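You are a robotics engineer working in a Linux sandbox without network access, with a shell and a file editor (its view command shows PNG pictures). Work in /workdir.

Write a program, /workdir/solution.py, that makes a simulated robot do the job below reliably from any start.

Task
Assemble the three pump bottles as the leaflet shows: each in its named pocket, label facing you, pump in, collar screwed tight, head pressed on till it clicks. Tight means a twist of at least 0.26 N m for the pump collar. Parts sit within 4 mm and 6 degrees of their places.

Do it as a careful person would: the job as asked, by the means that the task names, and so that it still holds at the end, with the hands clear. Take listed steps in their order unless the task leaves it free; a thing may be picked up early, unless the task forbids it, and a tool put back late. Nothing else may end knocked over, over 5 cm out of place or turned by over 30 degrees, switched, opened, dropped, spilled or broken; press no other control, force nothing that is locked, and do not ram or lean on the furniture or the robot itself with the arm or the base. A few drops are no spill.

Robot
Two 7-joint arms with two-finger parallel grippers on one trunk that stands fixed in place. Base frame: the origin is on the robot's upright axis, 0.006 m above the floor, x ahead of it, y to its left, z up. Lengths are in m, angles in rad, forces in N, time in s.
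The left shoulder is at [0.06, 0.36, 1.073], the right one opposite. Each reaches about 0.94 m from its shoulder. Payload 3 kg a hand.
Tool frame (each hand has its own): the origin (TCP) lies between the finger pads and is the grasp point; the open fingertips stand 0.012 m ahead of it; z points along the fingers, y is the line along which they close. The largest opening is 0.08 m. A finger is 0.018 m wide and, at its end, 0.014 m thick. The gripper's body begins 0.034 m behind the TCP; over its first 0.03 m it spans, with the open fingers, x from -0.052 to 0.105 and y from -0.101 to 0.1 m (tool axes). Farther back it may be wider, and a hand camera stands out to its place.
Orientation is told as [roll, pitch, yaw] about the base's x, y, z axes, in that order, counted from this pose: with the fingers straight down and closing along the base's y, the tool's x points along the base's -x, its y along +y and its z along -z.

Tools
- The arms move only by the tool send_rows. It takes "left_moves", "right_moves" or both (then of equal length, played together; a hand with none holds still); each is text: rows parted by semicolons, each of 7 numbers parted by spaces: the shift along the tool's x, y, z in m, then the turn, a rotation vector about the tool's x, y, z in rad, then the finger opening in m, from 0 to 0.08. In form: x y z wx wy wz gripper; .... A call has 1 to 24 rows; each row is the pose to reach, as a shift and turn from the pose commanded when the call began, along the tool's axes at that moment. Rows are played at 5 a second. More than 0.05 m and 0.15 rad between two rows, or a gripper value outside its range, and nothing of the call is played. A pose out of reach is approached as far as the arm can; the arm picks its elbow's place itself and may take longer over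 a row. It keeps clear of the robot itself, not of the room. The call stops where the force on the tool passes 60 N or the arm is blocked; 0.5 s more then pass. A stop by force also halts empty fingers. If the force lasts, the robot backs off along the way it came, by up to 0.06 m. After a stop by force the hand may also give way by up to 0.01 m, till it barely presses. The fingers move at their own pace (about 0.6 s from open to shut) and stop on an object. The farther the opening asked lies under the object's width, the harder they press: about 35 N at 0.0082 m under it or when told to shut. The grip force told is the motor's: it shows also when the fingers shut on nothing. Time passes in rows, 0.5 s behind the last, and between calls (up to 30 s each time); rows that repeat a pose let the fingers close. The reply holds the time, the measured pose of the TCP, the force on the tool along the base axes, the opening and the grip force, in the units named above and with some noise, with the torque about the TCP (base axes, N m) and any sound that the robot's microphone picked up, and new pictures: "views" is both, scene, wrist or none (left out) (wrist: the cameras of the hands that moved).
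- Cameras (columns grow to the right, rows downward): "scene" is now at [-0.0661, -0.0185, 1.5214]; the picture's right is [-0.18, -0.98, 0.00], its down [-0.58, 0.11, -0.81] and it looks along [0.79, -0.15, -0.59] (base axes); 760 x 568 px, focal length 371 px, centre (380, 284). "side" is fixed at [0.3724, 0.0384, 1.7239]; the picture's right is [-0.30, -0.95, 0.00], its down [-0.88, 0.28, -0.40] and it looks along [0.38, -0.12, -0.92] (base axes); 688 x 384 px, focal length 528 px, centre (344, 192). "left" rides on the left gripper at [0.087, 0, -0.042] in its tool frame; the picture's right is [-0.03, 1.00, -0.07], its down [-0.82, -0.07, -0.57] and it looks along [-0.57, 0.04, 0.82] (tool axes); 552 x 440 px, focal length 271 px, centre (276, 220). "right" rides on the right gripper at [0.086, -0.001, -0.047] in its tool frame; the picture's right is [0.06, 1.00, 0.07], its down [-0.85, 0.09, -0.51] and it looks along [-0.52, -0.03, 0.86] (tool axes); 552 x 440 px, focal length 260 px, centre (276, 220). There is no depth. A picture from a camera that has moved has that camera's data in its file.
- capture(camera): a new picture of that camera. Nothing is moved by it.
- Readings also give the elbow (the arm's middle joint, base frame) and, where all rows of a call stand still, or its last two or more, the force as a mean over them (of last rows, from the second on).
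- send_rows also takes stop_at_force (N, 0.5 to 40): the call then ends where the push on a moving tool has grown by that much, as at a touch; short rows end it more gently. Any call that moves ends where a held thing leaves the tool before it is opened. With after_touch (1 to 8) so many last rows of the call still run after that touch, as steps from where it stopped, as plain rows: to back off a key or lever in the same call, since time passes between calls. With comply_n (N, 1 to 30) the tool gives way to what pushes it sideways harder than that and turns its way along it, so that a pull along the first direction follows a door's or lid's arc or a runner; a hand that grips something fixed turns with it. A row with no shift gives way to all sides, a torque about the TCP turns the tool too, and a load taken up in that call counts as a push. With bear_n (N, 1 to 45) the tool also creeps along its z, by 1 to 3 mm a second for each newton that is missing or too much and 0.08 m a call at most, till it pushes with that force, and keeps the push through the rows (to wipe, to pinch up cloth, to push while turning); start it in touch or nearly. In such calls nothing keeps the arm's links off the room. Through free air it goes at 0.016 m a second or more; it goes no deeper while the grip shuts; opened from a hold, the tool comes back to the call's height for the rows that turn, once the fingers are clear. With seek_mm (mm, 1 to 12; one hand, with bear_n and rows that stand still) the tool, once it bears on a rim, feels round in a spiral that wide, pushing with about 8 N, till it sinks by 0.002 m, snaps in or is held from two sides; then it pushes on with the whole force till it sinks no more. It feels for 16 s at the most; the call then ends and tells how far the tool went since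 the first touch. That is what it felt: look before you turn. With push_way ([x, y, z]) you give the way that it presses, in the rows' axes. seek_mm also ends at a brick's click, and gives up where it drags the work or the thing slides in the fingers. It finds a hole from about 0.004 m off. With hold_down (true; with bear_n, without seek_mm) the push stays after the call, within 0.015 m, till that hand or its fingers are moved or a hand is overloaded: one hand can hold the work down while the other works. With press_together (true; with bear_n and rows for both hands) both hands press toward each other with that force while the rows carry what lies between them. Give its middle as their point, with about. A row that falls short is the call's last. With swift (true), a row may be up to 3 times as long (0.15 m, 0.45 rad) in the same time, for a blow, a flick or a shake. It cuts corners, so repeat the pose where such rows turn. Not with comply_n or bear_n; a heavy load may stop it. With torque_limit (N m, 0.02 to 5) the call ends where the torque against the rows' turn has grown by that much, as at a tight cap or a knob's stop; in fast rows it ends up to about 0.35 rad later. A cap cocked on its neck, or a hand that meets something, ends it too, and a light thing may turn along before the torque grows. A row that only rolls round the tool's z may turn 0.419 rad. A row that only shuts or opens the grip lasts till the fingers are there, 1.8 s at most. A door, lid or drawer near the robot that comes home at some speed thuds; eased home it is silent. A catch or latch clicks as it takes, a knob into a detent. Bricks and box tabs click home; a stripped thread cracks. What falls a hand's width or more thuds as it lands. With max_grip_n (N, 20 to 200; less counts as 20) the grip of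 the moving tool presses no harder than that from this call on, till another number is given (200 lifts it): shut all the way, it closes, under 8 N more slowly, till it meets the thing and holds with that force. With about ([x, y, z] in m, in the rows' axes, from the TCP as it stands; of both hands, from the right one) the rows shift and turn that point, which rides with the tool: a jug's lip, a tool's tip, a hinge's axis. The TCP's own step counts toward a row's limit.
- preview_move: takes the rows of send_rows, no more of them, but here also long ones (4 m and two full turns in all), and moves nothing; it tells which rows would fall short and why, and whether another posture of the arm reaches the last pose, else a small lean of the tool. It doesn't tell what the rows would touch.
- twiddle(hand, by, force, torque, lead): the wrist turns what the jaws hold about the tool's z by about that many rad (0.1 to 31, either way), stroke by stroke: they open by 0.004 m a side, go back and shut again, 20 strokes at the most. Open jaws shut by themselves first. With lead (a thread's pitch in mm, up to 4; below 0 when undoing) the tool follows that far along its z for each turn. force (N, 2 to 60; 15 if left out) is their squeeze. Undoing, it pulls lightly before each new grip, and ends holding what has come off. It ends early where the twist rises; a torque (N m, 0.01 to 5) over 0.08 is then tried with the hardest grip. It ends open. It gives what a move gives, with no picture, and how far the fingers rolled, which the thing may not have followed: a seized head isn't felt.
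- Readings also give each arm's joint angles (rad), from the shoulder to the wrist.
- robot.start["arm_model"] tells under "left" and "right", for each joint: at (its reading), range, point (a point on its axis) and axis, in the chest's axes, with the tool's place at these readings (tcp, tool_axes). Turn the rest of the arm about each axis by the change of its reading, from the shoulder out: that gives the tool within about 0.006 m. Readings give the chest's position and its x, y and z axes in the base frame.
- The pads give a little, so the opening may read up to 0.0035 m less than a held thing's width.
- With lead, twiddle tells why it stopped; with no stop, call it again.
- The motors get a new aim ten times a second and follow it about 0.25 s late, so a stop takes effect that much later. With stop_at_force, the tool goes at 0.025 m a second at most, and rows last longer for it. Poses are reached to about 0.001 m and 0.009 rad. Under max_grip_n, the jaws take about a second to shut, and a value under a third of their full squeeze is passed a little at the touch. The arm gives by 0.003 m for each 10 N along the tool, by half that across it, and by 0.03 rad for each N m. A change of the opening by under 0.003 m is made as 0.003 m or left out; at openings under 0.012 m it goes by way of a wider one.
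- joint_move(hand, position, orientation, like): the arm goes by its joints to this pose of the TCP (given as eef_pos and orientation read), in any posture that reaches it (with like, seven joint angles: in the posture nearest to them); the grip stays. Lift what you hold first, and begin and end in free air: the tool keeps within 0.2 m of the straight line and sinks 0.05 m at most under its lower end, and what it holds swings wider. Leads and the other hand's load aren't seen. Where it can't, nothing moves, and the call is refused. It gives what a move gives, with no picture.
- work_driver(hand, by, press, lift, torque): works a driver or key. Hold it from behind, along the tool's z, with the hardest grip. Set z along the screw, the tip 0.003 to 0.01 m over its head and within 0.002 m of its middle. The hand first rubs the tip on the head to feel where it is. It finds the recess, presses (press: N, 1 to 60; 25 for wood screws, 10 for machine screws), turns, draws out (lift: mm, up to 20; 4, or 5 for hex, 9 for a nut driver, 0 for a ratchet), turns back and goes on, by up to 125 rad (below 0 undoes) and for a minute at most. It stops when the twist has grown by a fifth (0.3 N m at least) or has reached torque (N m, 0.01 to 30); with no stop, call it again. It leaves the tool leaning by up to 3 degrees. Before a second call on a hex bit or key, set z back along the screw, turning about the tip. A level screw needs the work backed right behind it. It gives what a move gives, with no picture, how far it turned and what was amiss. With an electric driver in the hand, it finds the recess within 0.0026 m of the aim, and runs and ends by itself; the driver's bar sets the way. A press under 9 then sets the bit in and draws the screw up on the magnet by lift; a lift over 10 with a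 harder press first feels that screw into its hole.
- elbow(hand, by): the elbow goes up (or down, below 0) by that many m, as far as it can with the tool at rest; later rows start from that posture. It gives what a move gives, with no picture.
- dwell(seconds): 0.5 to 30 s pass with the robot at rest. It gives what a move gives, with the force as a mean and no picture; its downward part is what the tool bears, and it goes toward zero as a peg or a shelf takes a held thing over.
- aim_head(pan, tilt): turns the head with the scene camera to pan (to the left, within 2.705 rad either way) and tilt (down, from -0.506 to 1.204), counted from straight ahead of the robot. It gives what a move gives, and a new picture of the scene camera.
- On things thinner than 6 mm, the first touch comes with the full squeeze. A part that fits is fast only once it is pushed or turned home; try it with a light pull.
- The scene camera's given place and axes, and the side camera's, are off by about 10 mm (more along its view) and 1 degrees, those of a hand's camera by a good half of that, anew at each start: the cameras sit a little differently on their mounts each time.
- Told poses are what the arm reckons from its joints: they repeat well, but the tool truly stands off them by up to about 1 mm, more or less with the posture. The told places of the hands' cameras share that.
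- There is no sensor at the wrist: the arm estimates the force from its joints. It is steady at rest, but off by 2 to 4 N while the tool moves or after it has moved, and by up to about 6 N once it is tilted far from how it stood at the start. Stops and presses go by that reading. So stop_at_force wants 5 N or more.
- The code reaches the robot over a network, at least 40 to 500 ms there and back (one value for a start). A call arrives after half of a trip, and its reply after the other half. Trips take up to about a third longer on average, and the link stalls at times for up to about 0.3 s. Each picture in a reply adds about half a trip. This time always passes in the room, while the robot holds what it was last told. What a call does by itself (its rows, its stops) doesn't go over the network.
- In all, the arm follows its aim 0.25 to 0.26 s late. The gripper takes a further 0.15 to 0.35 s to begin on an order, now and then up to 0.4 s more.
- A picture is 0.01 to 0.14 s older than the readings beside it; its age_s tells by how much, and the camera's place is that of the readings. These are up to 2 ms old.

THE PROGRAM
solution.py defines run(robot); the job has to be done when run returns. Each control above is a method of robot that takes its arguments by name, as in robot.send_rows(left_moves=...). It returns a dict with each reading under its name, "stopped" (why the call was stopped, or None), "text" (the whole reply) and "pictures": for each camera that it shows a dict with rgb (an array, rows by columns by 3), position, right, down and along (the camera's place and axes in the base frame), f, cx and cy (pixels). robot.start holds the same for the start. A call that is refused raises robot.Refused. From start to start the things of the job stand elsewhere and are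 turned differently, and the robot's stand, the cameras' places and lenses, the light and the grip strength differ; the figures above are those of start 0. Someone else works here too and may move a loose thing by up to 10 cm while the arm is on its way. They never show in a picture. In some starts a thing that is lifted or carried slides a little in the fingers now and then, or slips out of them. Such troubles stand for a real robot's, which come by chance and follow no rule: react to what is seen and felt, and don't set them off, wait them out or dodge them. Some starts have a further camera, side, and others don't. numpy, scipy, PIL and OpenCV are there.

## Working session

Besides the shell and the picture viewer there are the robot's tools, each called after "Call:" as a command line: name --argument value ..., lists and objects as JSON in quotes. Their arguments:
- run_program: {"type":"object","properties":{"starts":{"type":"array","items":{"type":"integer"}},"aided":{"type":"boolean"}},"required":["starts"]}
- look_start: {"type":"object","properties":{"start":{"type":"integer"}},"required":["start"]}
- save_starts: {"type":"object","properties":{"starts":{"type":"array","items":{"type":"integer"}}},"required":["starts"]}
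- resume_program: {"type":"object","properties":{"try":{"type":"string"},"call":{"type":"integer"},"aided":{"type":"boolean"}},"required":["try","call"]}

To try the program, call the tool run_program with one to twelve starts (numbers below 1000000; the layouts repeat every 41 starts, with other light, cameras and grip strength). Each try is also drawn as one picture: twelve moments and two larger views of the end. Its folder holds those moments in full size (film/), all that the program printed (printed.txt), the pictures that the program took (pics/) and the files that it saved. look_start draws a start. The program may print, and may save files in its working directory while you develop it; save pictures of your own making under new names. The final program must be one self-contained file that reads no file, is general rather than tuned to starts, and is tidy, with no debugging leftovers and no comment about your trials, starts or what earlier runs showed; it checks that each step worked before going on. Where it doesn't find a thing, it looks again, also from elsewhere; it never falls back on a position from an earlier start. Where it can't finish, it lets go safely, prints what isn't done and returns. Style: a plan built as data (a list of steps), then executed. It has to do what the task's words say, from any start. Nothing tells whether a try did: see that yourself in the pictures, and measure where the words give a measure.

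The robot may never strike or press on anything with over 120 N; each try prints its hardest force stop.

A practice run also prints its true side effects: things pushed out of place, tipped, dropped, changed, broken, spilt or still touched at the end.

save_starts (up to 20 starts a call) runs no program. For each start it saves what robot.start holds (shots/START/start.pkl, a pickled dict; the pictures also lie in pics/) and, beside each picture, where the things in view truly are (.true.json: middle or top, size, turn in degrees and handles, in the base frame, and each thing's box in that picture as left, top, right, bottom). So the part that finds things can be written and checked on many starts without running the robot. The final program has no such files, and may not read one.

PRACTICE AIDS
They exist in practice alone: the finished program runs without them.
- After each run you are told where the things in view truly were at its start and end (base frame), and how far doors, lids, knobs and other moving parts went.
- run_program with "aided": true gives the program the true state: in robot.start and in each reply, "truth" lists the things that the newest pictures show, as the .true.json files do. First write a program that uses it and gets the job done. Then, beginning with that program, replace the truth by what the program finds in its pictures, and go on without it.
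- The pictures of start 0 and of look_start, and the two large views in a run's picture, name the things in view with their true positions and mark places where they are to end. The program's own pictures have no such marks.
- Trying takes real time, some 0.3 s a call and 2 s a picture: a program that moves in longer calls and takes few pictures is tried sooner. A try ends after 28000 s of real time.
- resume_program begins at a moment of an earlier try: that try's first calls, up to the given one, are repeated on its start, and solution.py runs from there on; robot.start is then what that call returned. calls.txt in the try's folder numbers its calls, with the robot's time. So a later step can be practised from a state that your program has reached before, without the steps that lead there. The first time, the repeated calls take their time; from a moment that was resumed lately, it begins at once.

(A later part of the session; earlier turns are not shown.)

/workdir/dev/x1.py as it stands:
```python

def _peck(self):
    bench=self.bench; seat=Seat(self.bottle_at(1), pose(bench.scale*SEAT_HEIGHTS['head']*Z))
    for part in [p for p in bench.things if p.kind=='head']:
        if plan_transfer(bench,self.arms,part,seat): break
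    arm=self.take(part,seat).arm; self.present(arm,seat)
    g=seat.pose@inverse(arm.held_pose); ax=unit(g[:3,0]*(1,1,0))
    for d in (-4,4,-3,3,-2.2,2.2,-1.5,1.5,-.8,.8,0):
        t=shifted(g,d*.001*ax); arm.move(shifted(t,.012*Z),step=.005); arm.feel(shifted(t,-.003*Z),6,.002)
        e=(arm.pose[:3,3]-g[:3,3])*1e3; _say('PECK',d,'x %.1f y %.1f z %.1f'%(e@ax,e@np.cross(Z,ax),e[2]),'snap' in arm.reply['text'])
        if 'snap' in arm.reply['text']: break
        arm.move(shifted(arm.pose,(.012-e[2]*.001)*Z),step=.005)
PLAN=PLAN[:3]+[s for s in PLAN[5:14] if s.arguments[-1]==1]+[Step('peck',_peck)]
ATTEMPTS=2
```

Call:
run_program --starts '[10,104,105,106,107,108]' --aided true

```text
start 10: the program ran to its end; ended at 348 s after 185 calls; force stops 0; side effects: pump head is still touched; picture: runs/022_start10/film.png
truly, at the start (base frame, m): stone bottle holder middle [0.665, 0.071, 0.76], turned -88.0 degrees; brown shampoo bottle middle [0.725, 0.337, 0.802], turned 135.0 degrees; pump with dip tube middle [0.81, -0.182, 0.821], turned 155.0 degrees; green conditioner bottle middle [0.67, 0.518, 0.802], turned -103.0 degrees; pump with dip tube middle [0.821, -0.25, 0.821], turned -150.0 degrees; blue body wash bottle middle [0.756, 0.435, 0.802], turned -44.0 degrees; pump with dip tube middle [0.833, -0.319, 0.821], turned 88.0 degrees; pump collar middle [0.733, -0.189, 0.756], turned 31.0 degrees; pump head middle [0.687, -0.2, 0.758], turned 142.0 degrees; pump collar middle [0.751, -0.242, 0.756], turned -25.0 degrees; pump head middle [0.701, -0.28, 0.758], turned -172.0 degrees; pump collar middle [0.765, -0.345, 0.756], turned 0.0 degrees; pump head middle [0.693, -0.338, 0.758], turned -63.0 degrees; bottle tray middle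 [0.738, 0.431, 0.751], turned -76.0 degrees; pump tray middle [0.762, -0.26, 0.799], turned -80.0 degrees
truly, at the end (base frame, m): stone bottle holder middle [0.666, 0.021, 0.76], turned -92.0 degrees; brown shampoo bottle middle [0.725, 0.337, 0.802], turned 135.0 degrees; pump with dip tube middle [0.81, -0.182, 0.821], turned 155.0 degrees; green conditioner bottle middle [0.67, 0.518, 0.802], turned -103.0 degrees; pump with dip tube middle [0.663, -0.057, 0.834], turned -126.0 degrees; blue body wash bottle middle [0.663, -0.058, 0.813], turned -92.0 degrees; pump with dip tube middle [0.833, -0.319, 0.821], turned 88.0 degrees; pump collar middle [0.662, -0.058, 0.864], turned 61.0 degrees; pump head middle [0.651, -0.057, 0.908], turned -93.0 degrees; pump collar middle [0.751, -0.242, 0.756], turned -25.0 degrees; pump head middle [0.701, -0.28, 0.758], turned -172.0 degrees; pump collar middle [0.765, -0.345, 0.756], turned 0.0 degrees; pump head middle [0.693, -0.338, 0.758], turned -63.0 degrees; pump tray middle [0.762, -0.26, 0.799], turned -80.0 degrees; pump bottle leaflet middle [1.101, 0.045, 0.876], turned -83.0 degrees
The three bottles are assembled.
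clock 347.8 calls 185 cpu 65

start 104: the program ran to its end; ended at 392 s after 189 calls; force stops 0; side effects: pump head is still touched; picture: runs/022_start104/film.png
truly, at the start (base frame, m): stone bottle holder middle [0.77, 0.094, 0.763], turned 156.0 degrees; brown shampoo bottle middle [0.672, 0.365, 0.806], turned 147.0 degrees; pump with dip tube middle [0.719, -0.161, 0.825], turned 152.0 degrees; green conditioner bottle middle [0.779, 0.393, 0.806], turned 129.0 degrees; pump with dip tube middle [0.734, -0.23, 0.825], turned 109.0 degrees; blue body wash bottle middle [0.729, 0.499, 0.806], turned -130.0 degrees; pump with dip tube middle [0.749, -0.298, 0.825], turned 133.0 degrees; pump collar middle [0.644, -0.162, 0.759], turned 18.0 degrees; pump head middle [0.582, -0.171, 0.761], turned 177.0 degrees; pump collar middle [0.682, -0.257, 0.759], turned -130.0 degrees; pump head middle [0.605, -0.27, 0.761], turned 108.0 degrees; pump collar middle [0.663, -0.321, 0.759], turned -16.0 degrees; pump head middle [0.626, -0.348, 0.761], turned 19.0 degrees; bottle tray middle [0.741, 0.397, 0.754], turned -110.0 degrees; pump tray middle [0.674, -0.243, 0.802], turned -78.0 degrees
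truly, at the end (base frame, m): stone bottle holder middle [0.622, 0.06, 0.763], turned -90.0 degrees; brown shampoo bottle middle [0.672, 0.365, 0.806], turned 147.0 degrees; pump with dip tube middle [0.719, -0.161, 0.825], turned 152.0 degrees; green conditioner bottle middle [0.779, 0.393, 0.806], turned 129.0 degrees; pump with dip tube middle [0.622, -0.02, 0.836], turned 119.0 degrees; blue body wash bottle middle [0.622, -0.019, 0.815], turned -90.0 degrees; pump with dip tube middle [0.749, -0.298, 0.825], turned 133.0 degrees; pump collar middle [0.644, -0.162, 0.759], turned 18.0 degrees; pump head middle [0.61, -0.02, 0.912], turned -90.0 degrees; pump collar middle [0.682, -0.257, 0.759], turned -130.0 degrees; pump head middle [0.605, -0.27, 0.761], turned 108.0 degrees; pump collar middle [0.622, -0.019, 0.866], turned -45.0 degrees; pump head middle [0.626, -0.348, 0.761], turned 19.0 degrees; pump tray middle [0.674, -0.243, 0.802], turned -78.0 degrees
The three bottles are assembled.
clock 391.9 calls 189 cpu 70

start 105: the program ran to its end; ended at 250 s after 113 calls; force stops 0; side effects: pump engine on the floor; pump bottle wash on the floor; pump collar on the floor; picture: runs/022_start105/film.png
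truly, at the start (base frame, m): stone bottle holder middle [0.838, 0.099, 0.763], turned -149.0 degrees; brown shampoo bottle middle [0.793, 0.481, 0.808], turned -153.0 degrees; pump with dip tube middle [0.787, -0.152, 0.829], turned -71.0 degrees; green conditioner bottle middle [0.792, 0.322, 0.808], turned -55.0 degrees; pump with dip tube middle [0.779, -0.227, 0.829], turned 178.0 degrees; blue body wash bottle middle [0.846, 0.408, 0.808], turned -172.0 degrees; pump with dip tube middle [0.771, -0.302, 0.829], turned 108.0 degrees; pump collar middle [0.734, -0.137, 0.758], turned -21.0 degrees; pump head middle [0.672, -0.159, 0.761], turned 149.0 degrees; pump collar middle [0.714, -0.246, 0.758], turned 180.0 degrees; pump head middle [0.628, -0.224, 0.761], turned -105.0 degrees; pump collar middle [0.684, -0.29, 0.758], turned -148.0 degrees; pump head middle [0.622, -0.299, 0.761], turned -36.0 degrees; pump tray middle [0.714, -0.22, 0.805], turned -96.0 degrees
truly, at the end (base frame, m): stone bottle holder middle [0.642, 0.081, 0.763], turned -91.0 degrees; brown shampoo bottle middle [0.793, 0.481, 0.808], turned -153.0 degrees; pump with dip tube middle [0.787, -0.152, 0.829], turned -71.0 degrees; green conditioner bottle middle [0.792, 0.322, 0.808], turned -55.0 degrees; pump with dip tube middle [0.365, 0.179, 0.029], turned 147.0 degrees; blue body wash bottle middle [0.382, 0.2, 0.031], turned -36.0 degrees; pump with dip tube middle [0.771, -0.302, 0.829], turned 108.0 degrees; pump collar middle [0.734, -0.137, 0.758], turned -21.0 degrees; pump head middle [0.672, -0.159, 0.761], turned 149.0 degrees; pump collar middle [0.714, -0.246, 0.758], turned 180.0 degrees; pump head middle [0.628, -0.224, 0.761], turned -105.0 degrees; pump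 collar middle [0.346, 0.15, 0.031], turned 144.0 degrees; pump head middle [0.622, -0.299, 0.761], turned -36.0 degrees; pump tray middle [0.714, -0.22, 0.805], turned -96.0 degrees
Trying to lay the right collar on: the second collar does not sit in its place.
Trying to lay the right collar on: the second collar is not to be found.
Not done: lay the right collar on; screw the right collar tight; peck.
clock 249.8 calls 113 cpu 58

start 106: the program ran to its end; ended at 349 s after 174 calls; force stops 0; side effects: pump head is still touched; picture: runs/022_start106/film.png
truly, at the start (base frame, m): stone bottle holder middle [0.759, 0.211, 0.761], turned -94.0 degrees; brown shampoo bottle middle [0.613, 0.458, 0.804], turned 134.0 degrees; pump with dip tube middle [0.771, 0.005, 0.823], turned -84.0 degrees; green conditioner bottle middle [0.642, 0.609, 0.804], turned -107.0 degrees; pump with dip tube middle [0.791, -0.063, 0.823], turned 33.0 degrees; blue body wash bottle middle [0.745, 0.52, 0.804], turned -164.0 degrees; pump with dip tube middle [0.812, -0.13, 0.823], turned -156.0 degrees; pump collar middle [0.723, -0.002, 0.757], turned 158.0 degrees; pump head middle [0.664, -0.046, 0.759], turned -18.0 degrees; pump collar middle [0.727, -0.058, 0.757], turned 50.0 degrees; pump head middle [0.679, -0.119, 0.759], turned 62.0 degrees; pump collar middle [0.754, -0.121, 0.757], turned -63.0 degrees; pump head middle [0.676, -0.169, 0.759], turned -62.0 degrees; pump tray middle [0.733, -0.08, 0.801], turned -73.0 degrees; bottle tray middle [0.678, 0.543, 0.752], turned -95.0 degrees
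truly, at the end (base frame, m): stone bottle holder middle [0.601, 0.16, 0.761], turned -83.0 degrees; brown shampoo bottle middle [0.613, 0.458, 0.804], turned 134.0 degrees; pump with dip tube middle [0.771, 0.005, 0.823], turned -84.0 degrees; green conditioner bottle middle [0.642, 0.609, 0.804], turned -107.0 degrees; pump with dip tube middle [0.612, 0.082, 0.835], turned 62.0 degrees; blue body wash bottle middle [0.612, 0.082, 0.814], turned -84.0 degrees; pump with dip tube middle [0.812, -0.13, 0.823], turned -156.0 degrees; pump collar middle [0.723, -0.002, 0.757], turned 158.0 degrees; pump head middle [0.664, -0.046, 0.759], turned -18.0 degrees; pump collar middle [0.727, -0.058, 0.757], turned 50.0 degrees; pump head middle [0.679, -0.119, 0.759], turned 62.0 degrees; pump collar middle [0.613, 0.082, 0.865], turned -9.0 degrees; pump head middle [0.602, 0.08, 0.911], turned -84.0 degrees; pump tray middle [0.733, -0.08, 0.801], turned -73.0 degrees
The three bottles are assembled.
clock 349.0 calls 174 cpu 83

start 107: the program ran to its end; ended at 101 s after 39 calls; force stops 0; side effects: pump caddy is still touched; picture: runs/022_start107/film.png
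truly, at the start (base frame, m): stone bottle holder middle [0.826, 0.049, 0.758], turned 53.0 degrees; brown shampoo bottle middle [0.748, 0.279, 0.806], turned -147.0 degrees; pump with dip tube middle [0.744, -0.17, 0.828], turned 14.0 degrees; green conditioner bottle middle [0.841, 0.392, 0.806], turned 25.0 degrees; pump with dip tube middle [0.742, -0.249, 0.828], turned -58.0 degrees; blue body wash bottle middle [0.73, 0.408, 0.806], turned -165.0 degrees; pump with dip tube middle [0.741, -0.329, 0.828], turned 124.0 degrees; pump collar middle [0.661, -0.15, 0.753], turned -63.0 degrees; pump head middle [0.583, -0.153, 0.756], turned -154.0 degrees; pump collar middle [0.647, -0.236, 0.753], turned -53.0 degrees; pump head middle [0.609, -0.259, 0.756], turned 54.0 degrees; pump collar middle [0.676, -0.334, 0.753], turned 158.0 degrees; pump head middle [0.575, -0.314, 0.756], turned -111.0 degrees; pump tray middle [0.673, -0.248, 0.803], turned -91.0 degrees; bottle tray middle [0.787, 0.368, 0.747], turned -77.0 degrees
truly, at the end (base frame, m): stone bottle holder middle [0.825, 0.049, 0.758], turned 53.0 degrees; brown shampoo bottle middle [0.748, 0.279, 0.806], turned -147.0 degrees; pump with dip tube middle [0.744, -0.17, 0.828], turned 14.0 degrees; green conditioner bottle middle [0.841, 0.392, 0.806], turned 25.0 degrees; pump with dip tube middle [0.742, -0.249, 0.828], turned -58.0 degrees; blue body wash bottle middle [0.73, 0.408, 0.806], turned -165.0 degrees; pump with dip tube middle [0.741, -0.329, 0.828], turned 124.0 degrees; pump collar middle [0.661, -0.15, 0.753], turned -63.0 degrees; pump head middle [0.583, -0.153, 0.756], turned -154.0 degrees; pump collar middle [0.647, -0.236, 0.753], turned -53.0 degrees; pump head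 middle [0.609, -0.259, 0.756], turned 54.0 degrees; pump collar middle [0.676, -0.334, 0.753], turned 158.0 degrees; pump head middle [0.575, -0.314, 0.756], turned -111.0 degrees; pump bottle leaflet middle [1.077, 0.01, 0.872], turned -90.0 degrees; pump tray middle [0.673, -0.248, 0.803], turned -91.0 degrees; bottle tray middle [0.787, 0.368, 0.747], turned -77.0 degrees
Trying to set the holder with its name plates to the front: the holder does not come free.
~~~^^^^^^^^^^^
  File "solution.py", line 1517, in w
    b=before(*a) if before else None; t=_tm.process_time(); r=f(*a,**k)
                                                              ~^^^^^^^^
  File "solution.py", line 1464, in carry_out
    step.action(job, *step.arguments)
    ~~~~~~~~~~~^^^^^^^^^^^^^^^^^^^^^^
  File "solution.py", line 1339, in face_holder
    self.bring(bench.holder, Seat(None, places[0]))
    ~~~~~~~~~~^^^^^^^^^^^^^^^^^^^^^^^^^^^^^^^^^^^^^
  File "solution.py", line 1353, in bring
    self.put(self.transfer.arm, replace(seat, offset=seat.offset @ pose(turn=self.transfer.turn * Z)))
             ^^^^^^^^^^^^^
AttributeError: 'Job' object has no attribute 'transfer'

clock 100.6 calls 39 cpu 59

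start 108: the program ran to its end; ended at 349 s after 202 calls; force stops 0; side effects: pump head is still touched; picture: runs/022_start108/film.png
truly, at the start (base frame, m): stone bottle holder middle [0.805, 0.123, 0.758], turned 53.0 degrees; brown shampoo bottle middle [0.661, 0.472, 0.806], turned 139.0 degrees; pump with dip tube middle [0.826, -0.152, 0.829], turned 47.0 degrees; green conditioner bottle middle [0.668, 0.331, 0.806], turned -112.0 degrees; pump with dip tube middle [0.828, -0.232, 0.829], turned 176.0 degrees; blue body wash bottle middle [0.759, 0.383, 0.806], turned 4.0 degrees; pump with dip tube middle [0.83, -0.313, 0.829], turned 166.0 degrees; pump collar middle [0.751, -0.144, 0.753], turned 2.0 degrees; pump head middle [0.665, -0.166, 0.756], turned 96.0 degrees; pump collar middle [0.765, -0.227, 0.753], turned -35.0 degrees; pump head middle [0.675, -0.219, 0.756], turned 130.0 degrees; pump collar middle [0.757, -0.294, 0.753], turned 1.0 degrees; pump head middle [0.69, -0.304, 0.756], turned 74.0 degrees; pump tray middle [0.759, -0.234, 0.803], turned -89.0 degrees; bottle tray middle [0.704, 0.388, 0.747], turned -83.0 degrees
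truly, at the end (base frame, m): stone bottle holder middle [0.671, 0.07, 0.758], turned -82.0 degrees; brown shampoo bottle middle [0.661, 0.472, 0.806], turned 139.0 degrees; pump with dip tube middle [0.827, -0.152, 0.829], turned 47.0 degrees; green conditioner bottle middle [0.668, 0.331, 0.806], turned -112.0 degrees; pump with dip tube middle [0.829, -0.232, 0.829], turned 176.0 degrees; blue body wash bottle middle [0.682, -0.019, 0.817], turned -82.0 degrees; pump with dip tube middle [0.682, -0.019, 0.841], turned -172.0 degrees; pump collar middle [0.681, -0.019, 0.876], turned -84.0 degrees; pump head middle [0.665, -0.166, 0.756], turned 96.0 degrees; pump collar middle [0.765, -0.227, 0.753], turned -35.0 degrees; pump head middle [0.668, -0.021, 0.928], turned -80.0 degrees; pump collar middle [0.757, -0.294, 0.753], turned 1.0 degrees; pump head middle [0.69, -0.305, 0.756], turned 74.0 degrees; pump tray middle [0.759, -0.234, 0.803], turned -89.0 degrees
The three bottles are assembled.
clock 348.6 calls 202 cpu 61
```

```bash
cd /workdir && wc -l src/* dev/trace.py dev/x1.py && cat build.sh tr.sh && cat src/70_job.py
```

```text
  105 src/10_geometry.py
  134 src/15_shapes.py
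   41 src/16_parts.py
  193 src/20_arm.py
  213 src/30_vision.py
  224 src/40_bench.py
  223 src/50_plan.py
  143 src/60_hands.py
  199 src/70_job.py
   88 dev/trace.py
   14 dev/x1.py
 1577 total
#!/bin/bash
cd /workdir; cat src/*.py > solution.py; [ "$1" = final ] || cat dev/trace.py >> solution.py; python -c "import solution"
#!/bin/bash
# tr.sh start step [nsteps] [all]
d=$(ls -d /workdir/runs/*_start$1 2>/dev/null| tail -1); [ -d /workdir/runs/$1 ] && d=/workdir/runs/$1
F="travel\|park\|PIC\|\.move\|release\|plan \|\.roll"; [ -n "$4" ] && F="zzz"
sed -n "/== STEP $2 /,/== STEP $(($2+${3:-1})) /p" $d/trace.txt | sed 's/the [a-z]* tool went since the first touch//; s/stopped in row [0-9]* ([a-z]* hand)//; s/; the commanded pose.*//; s/, / /g; s/  */ /g; s/ [0-9.]*s$//' | awk '/PIC/{p=$1} /^ (spot|inhand)/{$0=p $0} {print}' | grep -v "$F" | cut -c1-210


# ---------------------------------------------------------------- the steps of the job

STROKE, FREE_THREAD = 2.35, 12.0
TIGHT_ENOUGH, TIGHT = 0.38, 0.46
SEAT_HEIGHTS = {"pump": BOTTLE_TOP, "collar": BOTTLE_TOP - COLLAR_LOOSE, "head": BOTTLE_TOP + STEM_TOP - HEAD_DEPTH}


class Job(Hands):
    def __init__(self, robot):
        super().__init__(robot)
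        self.viewpoints = itertools.cycle([(0, 0, 0), (0.04, 0.05, -0.04), (-0.03, -0.05, 0.03), (0.06, -0.03, 0.02)])
        self.chosen, self.turned = {}, dict.fromkeys(ROW, 0.0)

    def survey(self):
        bench = self.bench = Bench()
        offset, views = next(self.viewpoints), []
        for arm, sides in ((self.right, (-0.05, -0.3)), (self.left, (0.18, 0.45))):
            arm.balance, arm.mount_error, arm.opening = None, np.zeros(6), WIDE_OPEN
            for side in sides:
                self.travel(arm, tool_pose(np.add((0.62, side, 1.1), offset), lean=-0.15))
                views.append(arm.picture())
        views.sort(key=lambda view: view.eye[1])
        bench.find_holder(views)
        bench.find_parts(views[2:], views[:2])
        bench.map_table(views)
        bottles = [thing for thing in bench.things if thing.kind == "bottle"]
        among_bottles = np.mean([bottle.at for bottle in bottles], axis=0) + 0.06 * Z
        views += self.look(among_bottles, (-1.1, 0, 1.1), arms=[self.left])
        views += self.look(bench.holder.at, (0.5,), arms=[self.right])
        views += self.look(bench.tray.at + 0.06 * Z, yaw_of(bench.tray.pose) + np.array([2.4, 1.5]), 0.25,
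                           arms=[self.right])
        bench.calibrate(views, 0.03)
        bench.map_table(views)
        bench.set_height(self.touch_table(), views)
        for thing in (bench.holder, *bottles):
            self.find_front(thing, views)

    def touch_table(self):
        """The table's height, from a light touch of the shut fingers on a bare spot."""
        bench, arm = self.bench, self.right
        spots = GROUND[bench.room > 0.03][::5] + bench.table * Z
        for spot in spots[np.argsort(norm(spots - bench.holder.at + 0.15 * X + 0.1 * Y))]:
            tool = tool_pose(spot + FINGERTIP * Z)
            if path_cost(bench, arm, rising(shifted(tool, 0.012 * Z), 0.05), 0, ()) < 0.15:
                arm.opening = 0.0
                self.travel(arm, shifted(tool, 0.02 * Z))
                if arm.feel(shifted(tool, -0.012 * Z), force=6, step=0.002) and arm.is_at(tool, 0.008):
                    arm.send([STILL] * 6, bear_n=7)
                    height = arm.pose[2, 3] - FINGERTIP
                    arm.move(shifted(tool, HOVER * Z))
                    return height
                break
        raise Trouble("the table was not felt where it is seen")

    def face_holder(self):
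        bench = self.bench
        places = holder_places(bench, self.left, self.right)
        if not places:
            raise Trouble("there is no room to turn the holder")
        if places[0] is not bench.holder.pose:
            self.bring(bench.holder, Seat(None, places[0]))
        views = self.look(bench.holder.at, (yaw_of(bench.holder.pose) - FACING_ROBOT,), pitch=0.75)
        bench.holder.lost = not bench.spot(bench.holder, views)
        evidence, bench.order = bench.read_plates(views)
        if bench.holder.lost or evidence[0] <= 0:
            self.find(bench.holder)
            raise Trouble("the name plates are not to be seen in front")

    def bring(self, part, seat):
        if part.lost and seat.support and part.rests_on is seat.support:
            if self.bench.spot(part, self.look(part.at, (0.5, -0.5), 0.2, 0.9)) and apart(part.pose, seat.pose) < 0.004:
                return
        if all(arm.held is not part for arm in self.arms):
            self.transfer = self.take(part, seat)
        self.put(self.transfer.arm, replace(seat, offset=seat.offset @ pose(turn=self.transfer.turn * Z)))

    def bottle_at(self, place):
        return self.bench.named(f"{self.bench.order[ROW.index(place)]} bottle")

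    def seat_bottle(self, place):
        bench, bottle = self.bench, self.bottle_at(place)
        self.bring(bottle, Seat(bench.holder, pose(bench.scale * (place * POCKET_PITCH * X + POCKET_FLOOR * Z))))

    def mount(self, kind, place):
        """Put the handiest loose part of a kind on a bottle."""
        bench = self.bench
        seat = Seat(self.bottle_at(place), pose(bench.scale * SEAT_HEIGHTS[kind] * Z))
        if (kind, place) not in self.chosen:
            transfers = {part: plan_transfer(bench, self.arms, part, seat) for part in bench.things
                         if part.kind == kind and part not in self.chosen.values()}
            self.chosen[kind, place] = min(transfers, key=lambda part: getattr(transfers[part], "cost", np.inf))
        self.bring(self.chosen[kind, place], seat)

    def screw_collar(self, place):
        bench, bottle, collar = self.bench, self.bottle_at(place), self.chosen["collar", place]
        height = (BOTTLE_TOP + STEM_TOP) * bench.scale - 0.029
        sweep = np.linspace(STROKE / 2, -STROKE / 2, 5)
        arm, yaw = min(itertools.product(self.arms, yaw_of(bench.holder.pose) + np.array([0, np.pi])),
                       key=lambda way: 0.3 * way[0].is_at(way[0].home) + way[0].strain(
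                           np.array([tool_pose(bottle.at + height * Z, way[1] + turn) for turn in sweep])).max())
        arm.opening = COLLAR_WIDTH * bench.scale + 0.01
        self.travel(arm, tool_pose(bottle.at + (height + 0.055) * Z, yaw + STROKE / 2))
        view = arm.picture()
        if not (bench.spot(bench.holder, [view]) and bench.spot(bottle, [view])):
            self.find(bench.holder)
            raise Trouble("the holder is not where it was")
        start = tool_pose(bottle.at + height * Z, yaw + STROKE / 2)
        arm.settle(shifted(start, 0.05 * Z))
        if arm.feel(start) and not arm.is_at(start, 0.002):
            raise Trouble("the fingers met something on their way to the collar")
        idle = []
        for _ in range(12):
            arm.grip(COLLAR_WIDTH * bench.scale, collar.name)
            idle.append(arm.twist)
            self.turned[place] += STROKE
            if self.turned[place] < FREE_THREAD:
                tight = self.run_down(arm, idle)
            else:
                tight = self.tighten(arm, np.median(idle))
            arm.release()
            if tight:
                break
            arm.roll_to(start)
        else:
            raise Trouble("the collar does not get tight")
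        collar.pose = bottle.pose @ pose(bench.scale * (BOTTLE_TOP - COLLAR_TIGHT) * Z)
        arm.move(shifted(arm.pose, HOVER * Z), step=0.02)
        view = arm.picture()
        if not (bench.spot(bench.holder, [view], 0.025) and bench.spot(collar, [view])) \
                or apart(collar.pose, bottle.pose) > 0.003:
            raise Trouble("the collar does not sit down on its neck")

    @staticmethod
    def run_down(arm, idle):
        """One brisk stroke along the free part of the thread."""
        rows = [((0.002 + THREAD_PITCH * turn / (2 * np.pi)) * Z, turn * Z) for turn in np.linspace(0, STROKE, 9)]
        arm.send([*rows, (rows[-1][0] - rows[0][0], rows[-1][1])], torque_limit=0.6)
        idle.append(arm.twist)

    @staticmethod
    def tighten(arm, idle):
        """Bear down, so that the holder stays, and turn in small steps; tells whether the twist reached its measure."""
        press, height, turned, twists = min(42.0, float(arm.reading("finger_force"))), arm.pose[2, 3], 0, [0] * 6
        arm.send([STILL] * 6, bear_n=press)
        while turned < STROKE:
            step = 0.1 if np.mean(twists[-2:]) < 0.15 else 0.035
            if arm.send([(0 * Z, step * Z)], bear_n=press):
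                raise Trouble("the hand was stopped on the collar")
            turned += step
            twists.append(arm.twist - idle)
            if np.mean(twists[-3:]) > TIGHT or np.mean(twists[-6:]) > TIGHT_ENOUGH:
                break
        arm.send([(0 * Z, -0.015 * Z)] * 5, bear_n=1)
        return turned < STROKE

    def inspect(self):
        bench = self.bench
        views = self.look(bench.holder.at + 0.1 * Z, (0.5, -0.5), 0.3, 0.8)
        self.park(*self.arms)


@dataclass(frozen=True)
class Step:
    what: str
    action: object
    arguments: tuple = ()


POCKETS = dict(zip(ROW, ("left", "middle", "right")))
PLAN = [Step("look over the table", Job.survey),
        Step("set the holder with its name plates to the front", Job.face_holder),
        *(Step(f"stand the {POCKETS[place]} bottle in its pocket", Job.seat_bottle, (place,)) for place in ROW[::-1]),
        *(Step(f"put the {POCKETS[place]} pump in", Job.mount, ("pump", place)) for place in ROW),
        *(step for place in ROW for step in (
            Step(f"lay the {POCKETS[place]} collar on", Job.mount, ("collar", place)),
            Step(f"screw the {POCKETS[place]} collar tight", Job.screw_collar, (place,)))),
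        *(Step(f"press the {POCKETS[place]} head on", Job.mount, ("head", place)) for place in ROW),
        Step("check the finished set", Job.inspect)]
ATTEMPTS = 3


def carry_out(job, step):
    """Try a step, and again after a trouble; tells whether it was done."""
    for _ in range(ATTEMPTS):
        try:
            step.action(job, *step.arguments)
            return True
        except Trouble as trouble:
            print(f"Trying to {step.what}: {trouble}.")
            job.back_off()
    return False


def run(robot):
    job = Job(robot)
    undone = list(itertools.dropwhile(lambda step: carry_out(job, step), PLAN))
    print("Not done: " + "; ".join(step.what for step in undone) + "." if undone else "The three bottles are assembled.")
```

```bash
cd /workdir && cat src/60_hands.py && cat dev/x1.py
```

```text
# ---------------------------------------------------------------- looking, taking and putting

class Hands:
    """The two arms at the bench. One works at a time, while the other waits aside."""

    def __init__(self, robot):
        self.arms = self.left, self.right = Arm(robot, "left"), Arm(robot, "right")
        self.bench = Bench()

    def park(self, *arms):
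        for arm in arms:
            if not arm.is_at(arm.home):
                arm.move(*route(self.bench, arm, arm.home))

    def travel(self, arm, goal):
        self.park(*(other for other in self.arms if other is not arm))
        arm.move(*route(self.bench, arm, goal))
        arm.keep_elbow_up()

    def look(self, target, azimuths, distance=0.28, pitch=0.6, arms=None):
        """Pictures of a point from those of these directions that a hand can get to."""
        views = []
        for azimuth in azimuths:
            options = []
            for arm in arms or [arm for arm in self.arms if arm.held] or self.arms:
                if not arm.held:
                    arm.opening = WIDE_OPEN
                nearest = itertools.islice(vantages(self.bench, arm, target, distance, azimuth, pitch), 3)
                options += [(cost + apart(tool, arm.pose) + apart(tool, arm.home), arm, tool) for cost, tool in nearest]
            if options:
                _, arm, tool = min(options, key=lambda option: option[0])
                self.travel(arm, tool)
                views.append(arm.picture())
        return views

    def find_front(self, thing, views):
        """Turn a bottle's or the holder's frame to its label or its name plates, with more looks if need be."""
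        bench, looked_at = self.bench, set()
        while True:
            if thing is bench.holder:
                evidence, bench.order = bench.read_plates(views)
            else:
                evidence = bench.read_label(thing, views)
            azimuths = wrap(yaw_of(thing.pose) + np.pi / 2 + thing.shape.period * np.arange(len(evidence)))
            doubtful = set(np.flatnonzero(evidence > -0.5))
            if evidence.max() > 1 or len(doubtful) == 1 or doubtful <= looked_at:
                break
            side = min(doubtful - looked_at, key=lambda side: abs(azimuths[side]) - evidence[side])
            looked_at.add(side)
            views = views + self.look(thing.at + 0.03 * Z, [0.75 * azimuths[side]], pitch=0.8)
        thing.pose = thing.pose @ pose(turn=evidence.argmax() * thing.shape.period * Z)

    def find(self, thing):
        """Look for a thing that is not where it was, from several sides."""
        bench = self.bench
        thing.lost = True
        middle = upright(*thing.at[:2], bench.table)
        views = self.look(middle[:3, 3], (0.6, -0.6), 0.36, 0.45)
        stances = [shifted(middle, height * Z) @ pose(turn=yaw * Z) for height in (0, TRAY_FLOOR * bench.scale)
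                   for yaw in thing.joined(bench.load(thing)).shape.yaws()]
        if not bench.spot(thing, views, 0.16, stances):
            raise Trouble(f"the {thing.name} is not to be found")
        if thing.kind in ("holder", "bottle") and not bench.load(thing):
            self.find_front(thing, views)

    def approach(self, part, seat):
        """Bring an open hand over a part, and see that the part is still there."""
        for _ in range(3):
            if part.lost:
                self.find(part)
            transfer = plan_transfer(self.bench, self.arms, part, seat)
            if transfer is None:
                raise Trouble(f"no hand can bring the {part.name} to its place")
            arm, planned = transfer.arm, part.pose
            arm.opening = transfer.opening
            self.travel(arm, transfer.path[-1])
            if not self.bench.spot(part, [arm.picture()], 0.12 if part.shape is HOLDER else 0.012):
                part.lost = True
            elif apart(part.pose, planned) < 0.005:
                return transfer
        raise Trouble(f"the {part.name} does not stay in its place")

    def take(self, part, seat):
        """Pick a part up in a way that suits its seat."""
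        transfer = self.approach(part, seat)
        arm, grip = transfer.arm, part.pose @ transfer.tool
        arm.move(*(shifted(grip, height * transfer.way) for height in (HOVER, 0.035)), step=0.025)
        if arm.feel(grip) and not arm.is_at(grip, 0.002):
            raise Trouble(f"the fingers met something on their way to the {part.name}")
        arm.grip(transfer.width, part.name)
        arm.held, arm.held_pose, part.rests_on = part, inverse(arm.pose) @ part.pose, None
        lift = handling_of(part).lift
        if lift and arm.feel(shifted(grip, lift * Z), force=20):
            raise Trouble(f"the {part.name} does not come free")
        if not lift:
            arm.move(shifted(grip, HOVER * transfer.way), step=0.02)
        return transfer

    def present(self, arm, seat):
        """Bring the held part over its seat, and line the two up by the camera."""
        bench, entry = self.bench, handling_of(arm.held).entry * Z
        for _ in range(4):
            self.travel(arm, shifted(seat.pose, entry) @ inverse(arm.held_pose))
            view = arm.picture()
            bench.spot_in_hand(arm, view)
            if seat.support and not all(bench.spot(each, [view]) for each in dict.fromkeys((bench.holder, seat.support))):
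                self.find(bench.holder)
            goal = shifted(seat.pose, entry) @ inverse(arm.held_pose)
            if arm.is_at(goal, 0.005):
                arm.settle(goal)
                return
        raise Trouble(f"the {arm.held.name} does not line up with its place")

    def put(self, arm, seat):
        """Lower the held part onto its seat by touch, let go, and see that it sits there."""
        part, handling = arm.held, handling_of(arm.held)
        self.present(arm, seat)
        arm.feel(shifted(seat.pose, -0.004 * Z) @ inverse(arm.held_pose), force=7)
        for force in handling.pushes:
            if part.at[2] > seat.pose[2, 3] + handling.proud:
                arm.seek(force, 4)
        if part.at[2] > seat.pose[2, 3] + handling.proud:
            raise Trouble(f"the {part.name} does not go home")
        arm.release()
        part.pose, part.rests_on = seat.pose, seat.support
        arm.move(within_reach(arm, shifted(arm.pose, HOVER * Z)), step=0.02)
        view = arm.picture()
        if seat.support:
            self.bench.spot(self.bench.holder, [view])
        if not self.bench.spot(part, [view]) or apart(part.pose, seat.pose) > (0.004 if seat.support else 0.01):
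            part.lost = True
            raise Trouble(f"the {part.name} does not sit in its place")

    def back_off(self):
        """After a trouble, lift the working hand clear."""
        for arm in self.arms:
            with contextlib.suppress(Trouble):
                if not arm.is_at(arm.home):
                    if not arm.held and arm.opening == 0:
                        arm.release()
                    arm.feel(shifted(arm.pose, 0.05 * Z), force=20)

def _peck(self):
    bench=self.bench; seat=Seat(self.bottle_at(1), pose(bench.scale*SEAT_HEIGHTS['head']*Z))
    for part in [p for p in bench.things if p.kind=='head']:
        if plan_transfer(bench,self.arms,part,seat): break
    arm=self.take(part,seat).arm; self.present(arm,seat)
    g=seat.pose@inverse(arm.held_pose); ax=unit(g[:3,0]*(1,1,0))
    for d in (-4,4,-3,3,-2.2,2.2,-1.5,1.5,-.8,.8,0):
        t=shifted(g,d*.001*ax); arm.move(shifted(t,.012*Z),step=.005); arm.feel(shifted(t,-.003*Z),6,.002)
        e=(arm.pose[:3,3]-g[:3,3])*1e3; _say('PECK',d,'x %.1f y %.1f z %.1f'%(e@ax,e@np.cross(Z,ax),e[2]),'snap' in arm.reply['text'])
        if 'snap' in arm.reply['text']: break
        arm.move(shifted(arm.pose,(.012-e[2]*.001)*Z),step=.005)
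PLAN=PLAN[:3]+[s for s in PLAN[5:14] if s.arguments[-1]==1]+[Step('peck',_peck)]
ATTEMPTS=2
```

```bash
cd /workdir && cat src/20_arm.py
```

```text
# ---------------------------------------------------------------- one arm

WIDE_OPEN = 0.08
ROWS_PER_CALL = 24
STILL = (np.zeros(3), np.zeros(3))


class Arm:
    """Moves one hand to poses in the base frame and knows what it can reach."""

    def __init__(self, robot, side):
        self.robot, self.side, self.reply = robot, side, robot.start
        self.sign = 1 if side == "left" else -1
        self.home = tool_pose((0.42, 0.42 * self.sign, 1.1))
        self.opening = min(self.width, WIDE_OPEN)
        self.aim = self.pose
        self.held = self.held_pose = None

        model = robot.start["arm_model"][side]
        joints, tcp = np.array(model["point"]), np.array(model["tcp"])
        tool_z = np.array(model["tool_axes"])[2]
        self.shoulder = joints[0] + robot.start["chest position"]
        self.upper_arm = norm(joints[3] - joints[0])
        self.forearm = norm(joints[5] - joints[3])
        self.hand_length = (tcp - joints[5]) @ tool_z
        self.wrist_offset = norm(np.cross(tcp - joints[5], tool_z))
        self.roll_middle = self.sign * np.mean(model["range"][6])
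        self.roll_span = np.ptp(model["range"][6]) / 2

        self.told_mount = inverse(self.pose) @ camera_pose(robot.start["pictures"][side])
        self.mount_error = np.zeros(6)
        self.balance = None

    def reading(self, name):
        return np.array(self.reply[f"{self.side}_{name}"], float)

    @property
    def pose(self):
        turn = Rotation.from_euler("xyz", self.reading("orientation")).as_rotvec()
        return pose(self.reading("eef_pos"), turn) @ FINGERS_DOWN

    @property
    def width(self):
        return float(self.reading("width"))

    @property
    def twist(self):
        """The torque against a clockwise turn about the upright."""
        return self.reading("moment")[2]

    @property
    def mount(self):
        """The camera's pose in the tool frame."""
        return self.told_mount @ pose(self.mount_error[:3], self.mount_error[3:])

    def strain(self, poses):
        """How near tool poses are to the arm's limits, elbow up: 0 is easy, over 1 impossible."""
        tool_x, tool_y, tool_z, tcp = (poses[..., :3, column] for column in range(4))
        neck = tcp - self.hand_length * tool_z
        toward = self.shoulder - neck
        wrist = neck + self.wrist_offset * unit(toward - dot(toward, tool_z)[..., None] * tool_z)
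        span = norm(wrist - self.shoulder)
        along = unit(wrist - self.shoulder)
        ahead = (span ** 2 + self.upper_arm ** 2 - self.forearm ** 2) / (2 * span)
        rise = np.sqrt(np.maximum(self.upper_arm ** 2 - ahead ** 2, 0))
        elbow = self.shoulder + ahead[..., None] * along + rise[..., None] * unit(Z - along[..., 2:] * along)
        roll = np.arctan2(dot(elbow - neck, tool_y), dot(elbow - neck, tool_x))
        bend = np.arccos(np.clip(dot(unit(neck - elbow), tool_z), -1, 1))
        strains = [1 - (self.upper_arm + self.forearm - 0.004 - span) / 0.035,
                   1 - (span - 0.27) / 0.05,
                   1 - (self.roll_span - 0.25 - abs(wrap(roll - self.roll_middle))) / 0.6,
                   1 - (bend - 0.3) / 0.3]
        return np.maximum(np.max(strains, axis=0), 0)

    def attitude(self, frame):
        """Split a tool pose into its tilt and its yaw, the yaw unwound into the wrist's range."""
        tilt = swing(-Z, frame[:3, 2])
        yaw = yaw_of(pose(turn=-tilt) @ frame @ inverse(FINGERS_DOWN))
        middle = self.easy_yaw(frame[:3, 3])
        return tilt, middle + wrap(yaw - middle)

    def easy_yaw(self, at):
        """The yaw that leaves the wrist in the middle of its range."""
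        return self.bearing(at) + self.roll_middle

    def bearing(self, at):
        return np.arctan2(at[1] - self.shoulder[1], at[0] - self.shoulder[0])

    def line(self, start, goal, step=0.04, turn=0.14):
        """Poses along a straight line, turning the way that the wrist allows."""
        (tilt0, yaw0), (tilt1, yaw1) = self.attitude(start), self.attitude(goal)
        shift = goal[:3, 3] - start[:3, 3]
        angle = np.hypot(abs(yaw1 - yaw0) + norm(np.cross(tilt0, tilt1)) / 2, norm(tilt1 - tilt0))
        count = max(1, int(np.ceil(max(norm(shift) / step, angle / turn))))
        return [pose(start[:3, 3] + part * shift, tilt0 + part * (tilt1 - tilt0))
                @ tool_pose((0, 0, 0), yaw0 + part * (yaw1 - yaw0))
                for part in np.arange(1, count + 1) / count]

    def lines(self, corners, step=0.04, turn=0.14):
        """Poses along straight lines, with a short rest at each corner."""
        return [each for start, goal in zip(corners, corners[1:])
                for each in (*self.line(start, goal, step, turn), goal)][:-1]

    def send(self, rows, **options):
        """Play rows of (shift, turn) in the tool's axes; returns why they stopped, or None."""
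        text = "; ".join(" ".join(f"{value:.5f}" for value in (*shift, *turn, self.opening))
                         for shift, turn in rows)
        try:
            self.reply = self.robot.send_rows(**{f"{self.side}_moves": text}, **options)
        except self.robot.Refused as refusal:
            raise Trouble(f"a move was refused ({refusal})") from refusal
        self.follow_aim(pose(*rows[-1]), not self.reply["stopped"] and "bear_n" not in options)
        if self.held is not None:
            held = self.held
            held.pose = self.pose @ self.held_pose
            if self.width < 0.002 or self.reading("finger_force") < 3:
                self.held, held.lost = None, True
                raise Slipped(f"the {held.name} slipped out of the fingers")
        return self.reply["stopped"]

    def follow_aim(self, played, as_asked):
        """Keep an estimate of the commanded pose, from which the next rows count."""
        error = inverse(self.pose) @ self.aim @ played
        trust = 0.6 * (as_asked and self.is_at(self.aim @ played))
        self.aim = self.pose @ pose(trust * ramp(norm(played[:3, 3]), 0.3, 0) * error[:3, 3], trust * turn_of(error))

    def play(self, poses, **options):
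        while poses:
            back = inverse(self.aim)
            rows = [((back @ each)[:3, 3], turn_of(back @ each)) for each in poses[:ROWS_PER_CALL]]
            rows = rows[:1] + list(itertools.takewhile(lambda row: norm(row[1]) < 2.9, rows[1:]))
            poses = poses[len(rows):]
            stopped = self.send(rows, **options)
            if stopped:
                return stopped
        return None

    def is_at(self, goal, within=0.008):
        error = inverse(goal) @ self.pose
        return norm(error[:3, 3]) < within and norm(turn_of(error)) < 10 * within

    def move(self, *goals, step=0.04):
        """Go through free air by straight lines."""
        stopped = self.play(self.lines((self.pose, *goals), step))
        if stopped or not self.is_at(goals[-1]):
            raise Trouble(f"the {self.side} hand did not get to its place ({stopped or 'it fell short'})")

    def settle(self, goal):
        """Go to a pose nearby and take out what is left of the error."""
        for within in (0.0006, 0.0008, 0.001):
            if not self.is_at(goal, within):
                self.move(goal, step=0.01)

    def feel(self, goal, force=8, step=0.005):
        """Go toward a pose till the hand touches something; tells whether it did."""
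        return bool(self.play(self.line(self.pose, goal, step), stop_at_force=force))

    def seek(self, force, width_mm):
        """Bear down and feel round for a hole."""
        down = [float(value) for value in -self.pose[2, :3]]
        self.send([STILL] * 4, bear_n=force, seek_mm=width_mm, push_way=down)

    def roll_to(self, goal):
        """Turn the empty hand briskly about its own axis, and go on to a pose close by."""
        angle = self.attitude(self.aim)[1] - self.attitude(goal)[1]
        turns = np.linspace(0, angle, int(abs(angle) / 0.4) + 2)[1:]
        if self.play([self.aim @ pose(turn=turn * Z) for turn in turns] + [goal]) or not self.is_at(goal):
            raise Trouble(f"the {self.side} hand cannot turn back")

    def grip(self, width, name):
        self.opening = 0.0
        self.send([STILL])
        if not -0.006 < self.width - width < 0.003:
            raise Trouble(f"the fingers did not close on the {name}")

    def release(self):
        self.held, self.opening = None, min(self.width + 0.013, WIDE_OPEN)
        self.send([STILL])

    def keep_elbow_up(self):
        sag = self.shoulder[2] + 0.08 - self.reading("elbow")[2]
        if sag > 0 and self.strain(self.pose) < 0.2:
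            self.reply = self.robot.elbow(hand=self.side, by=float(sag + 0.1))

    def picture(self):
        return View(self, self.robot.capture(camera=self.side)["pictures"][self.side])


def camera_pose(picture):
    axes = np.stack([picture["right"], picture["down"], picture["along"]], axis=1)
    return pose(picture["position"], Rotation.from_matrix(axes).as_rotvec())
```

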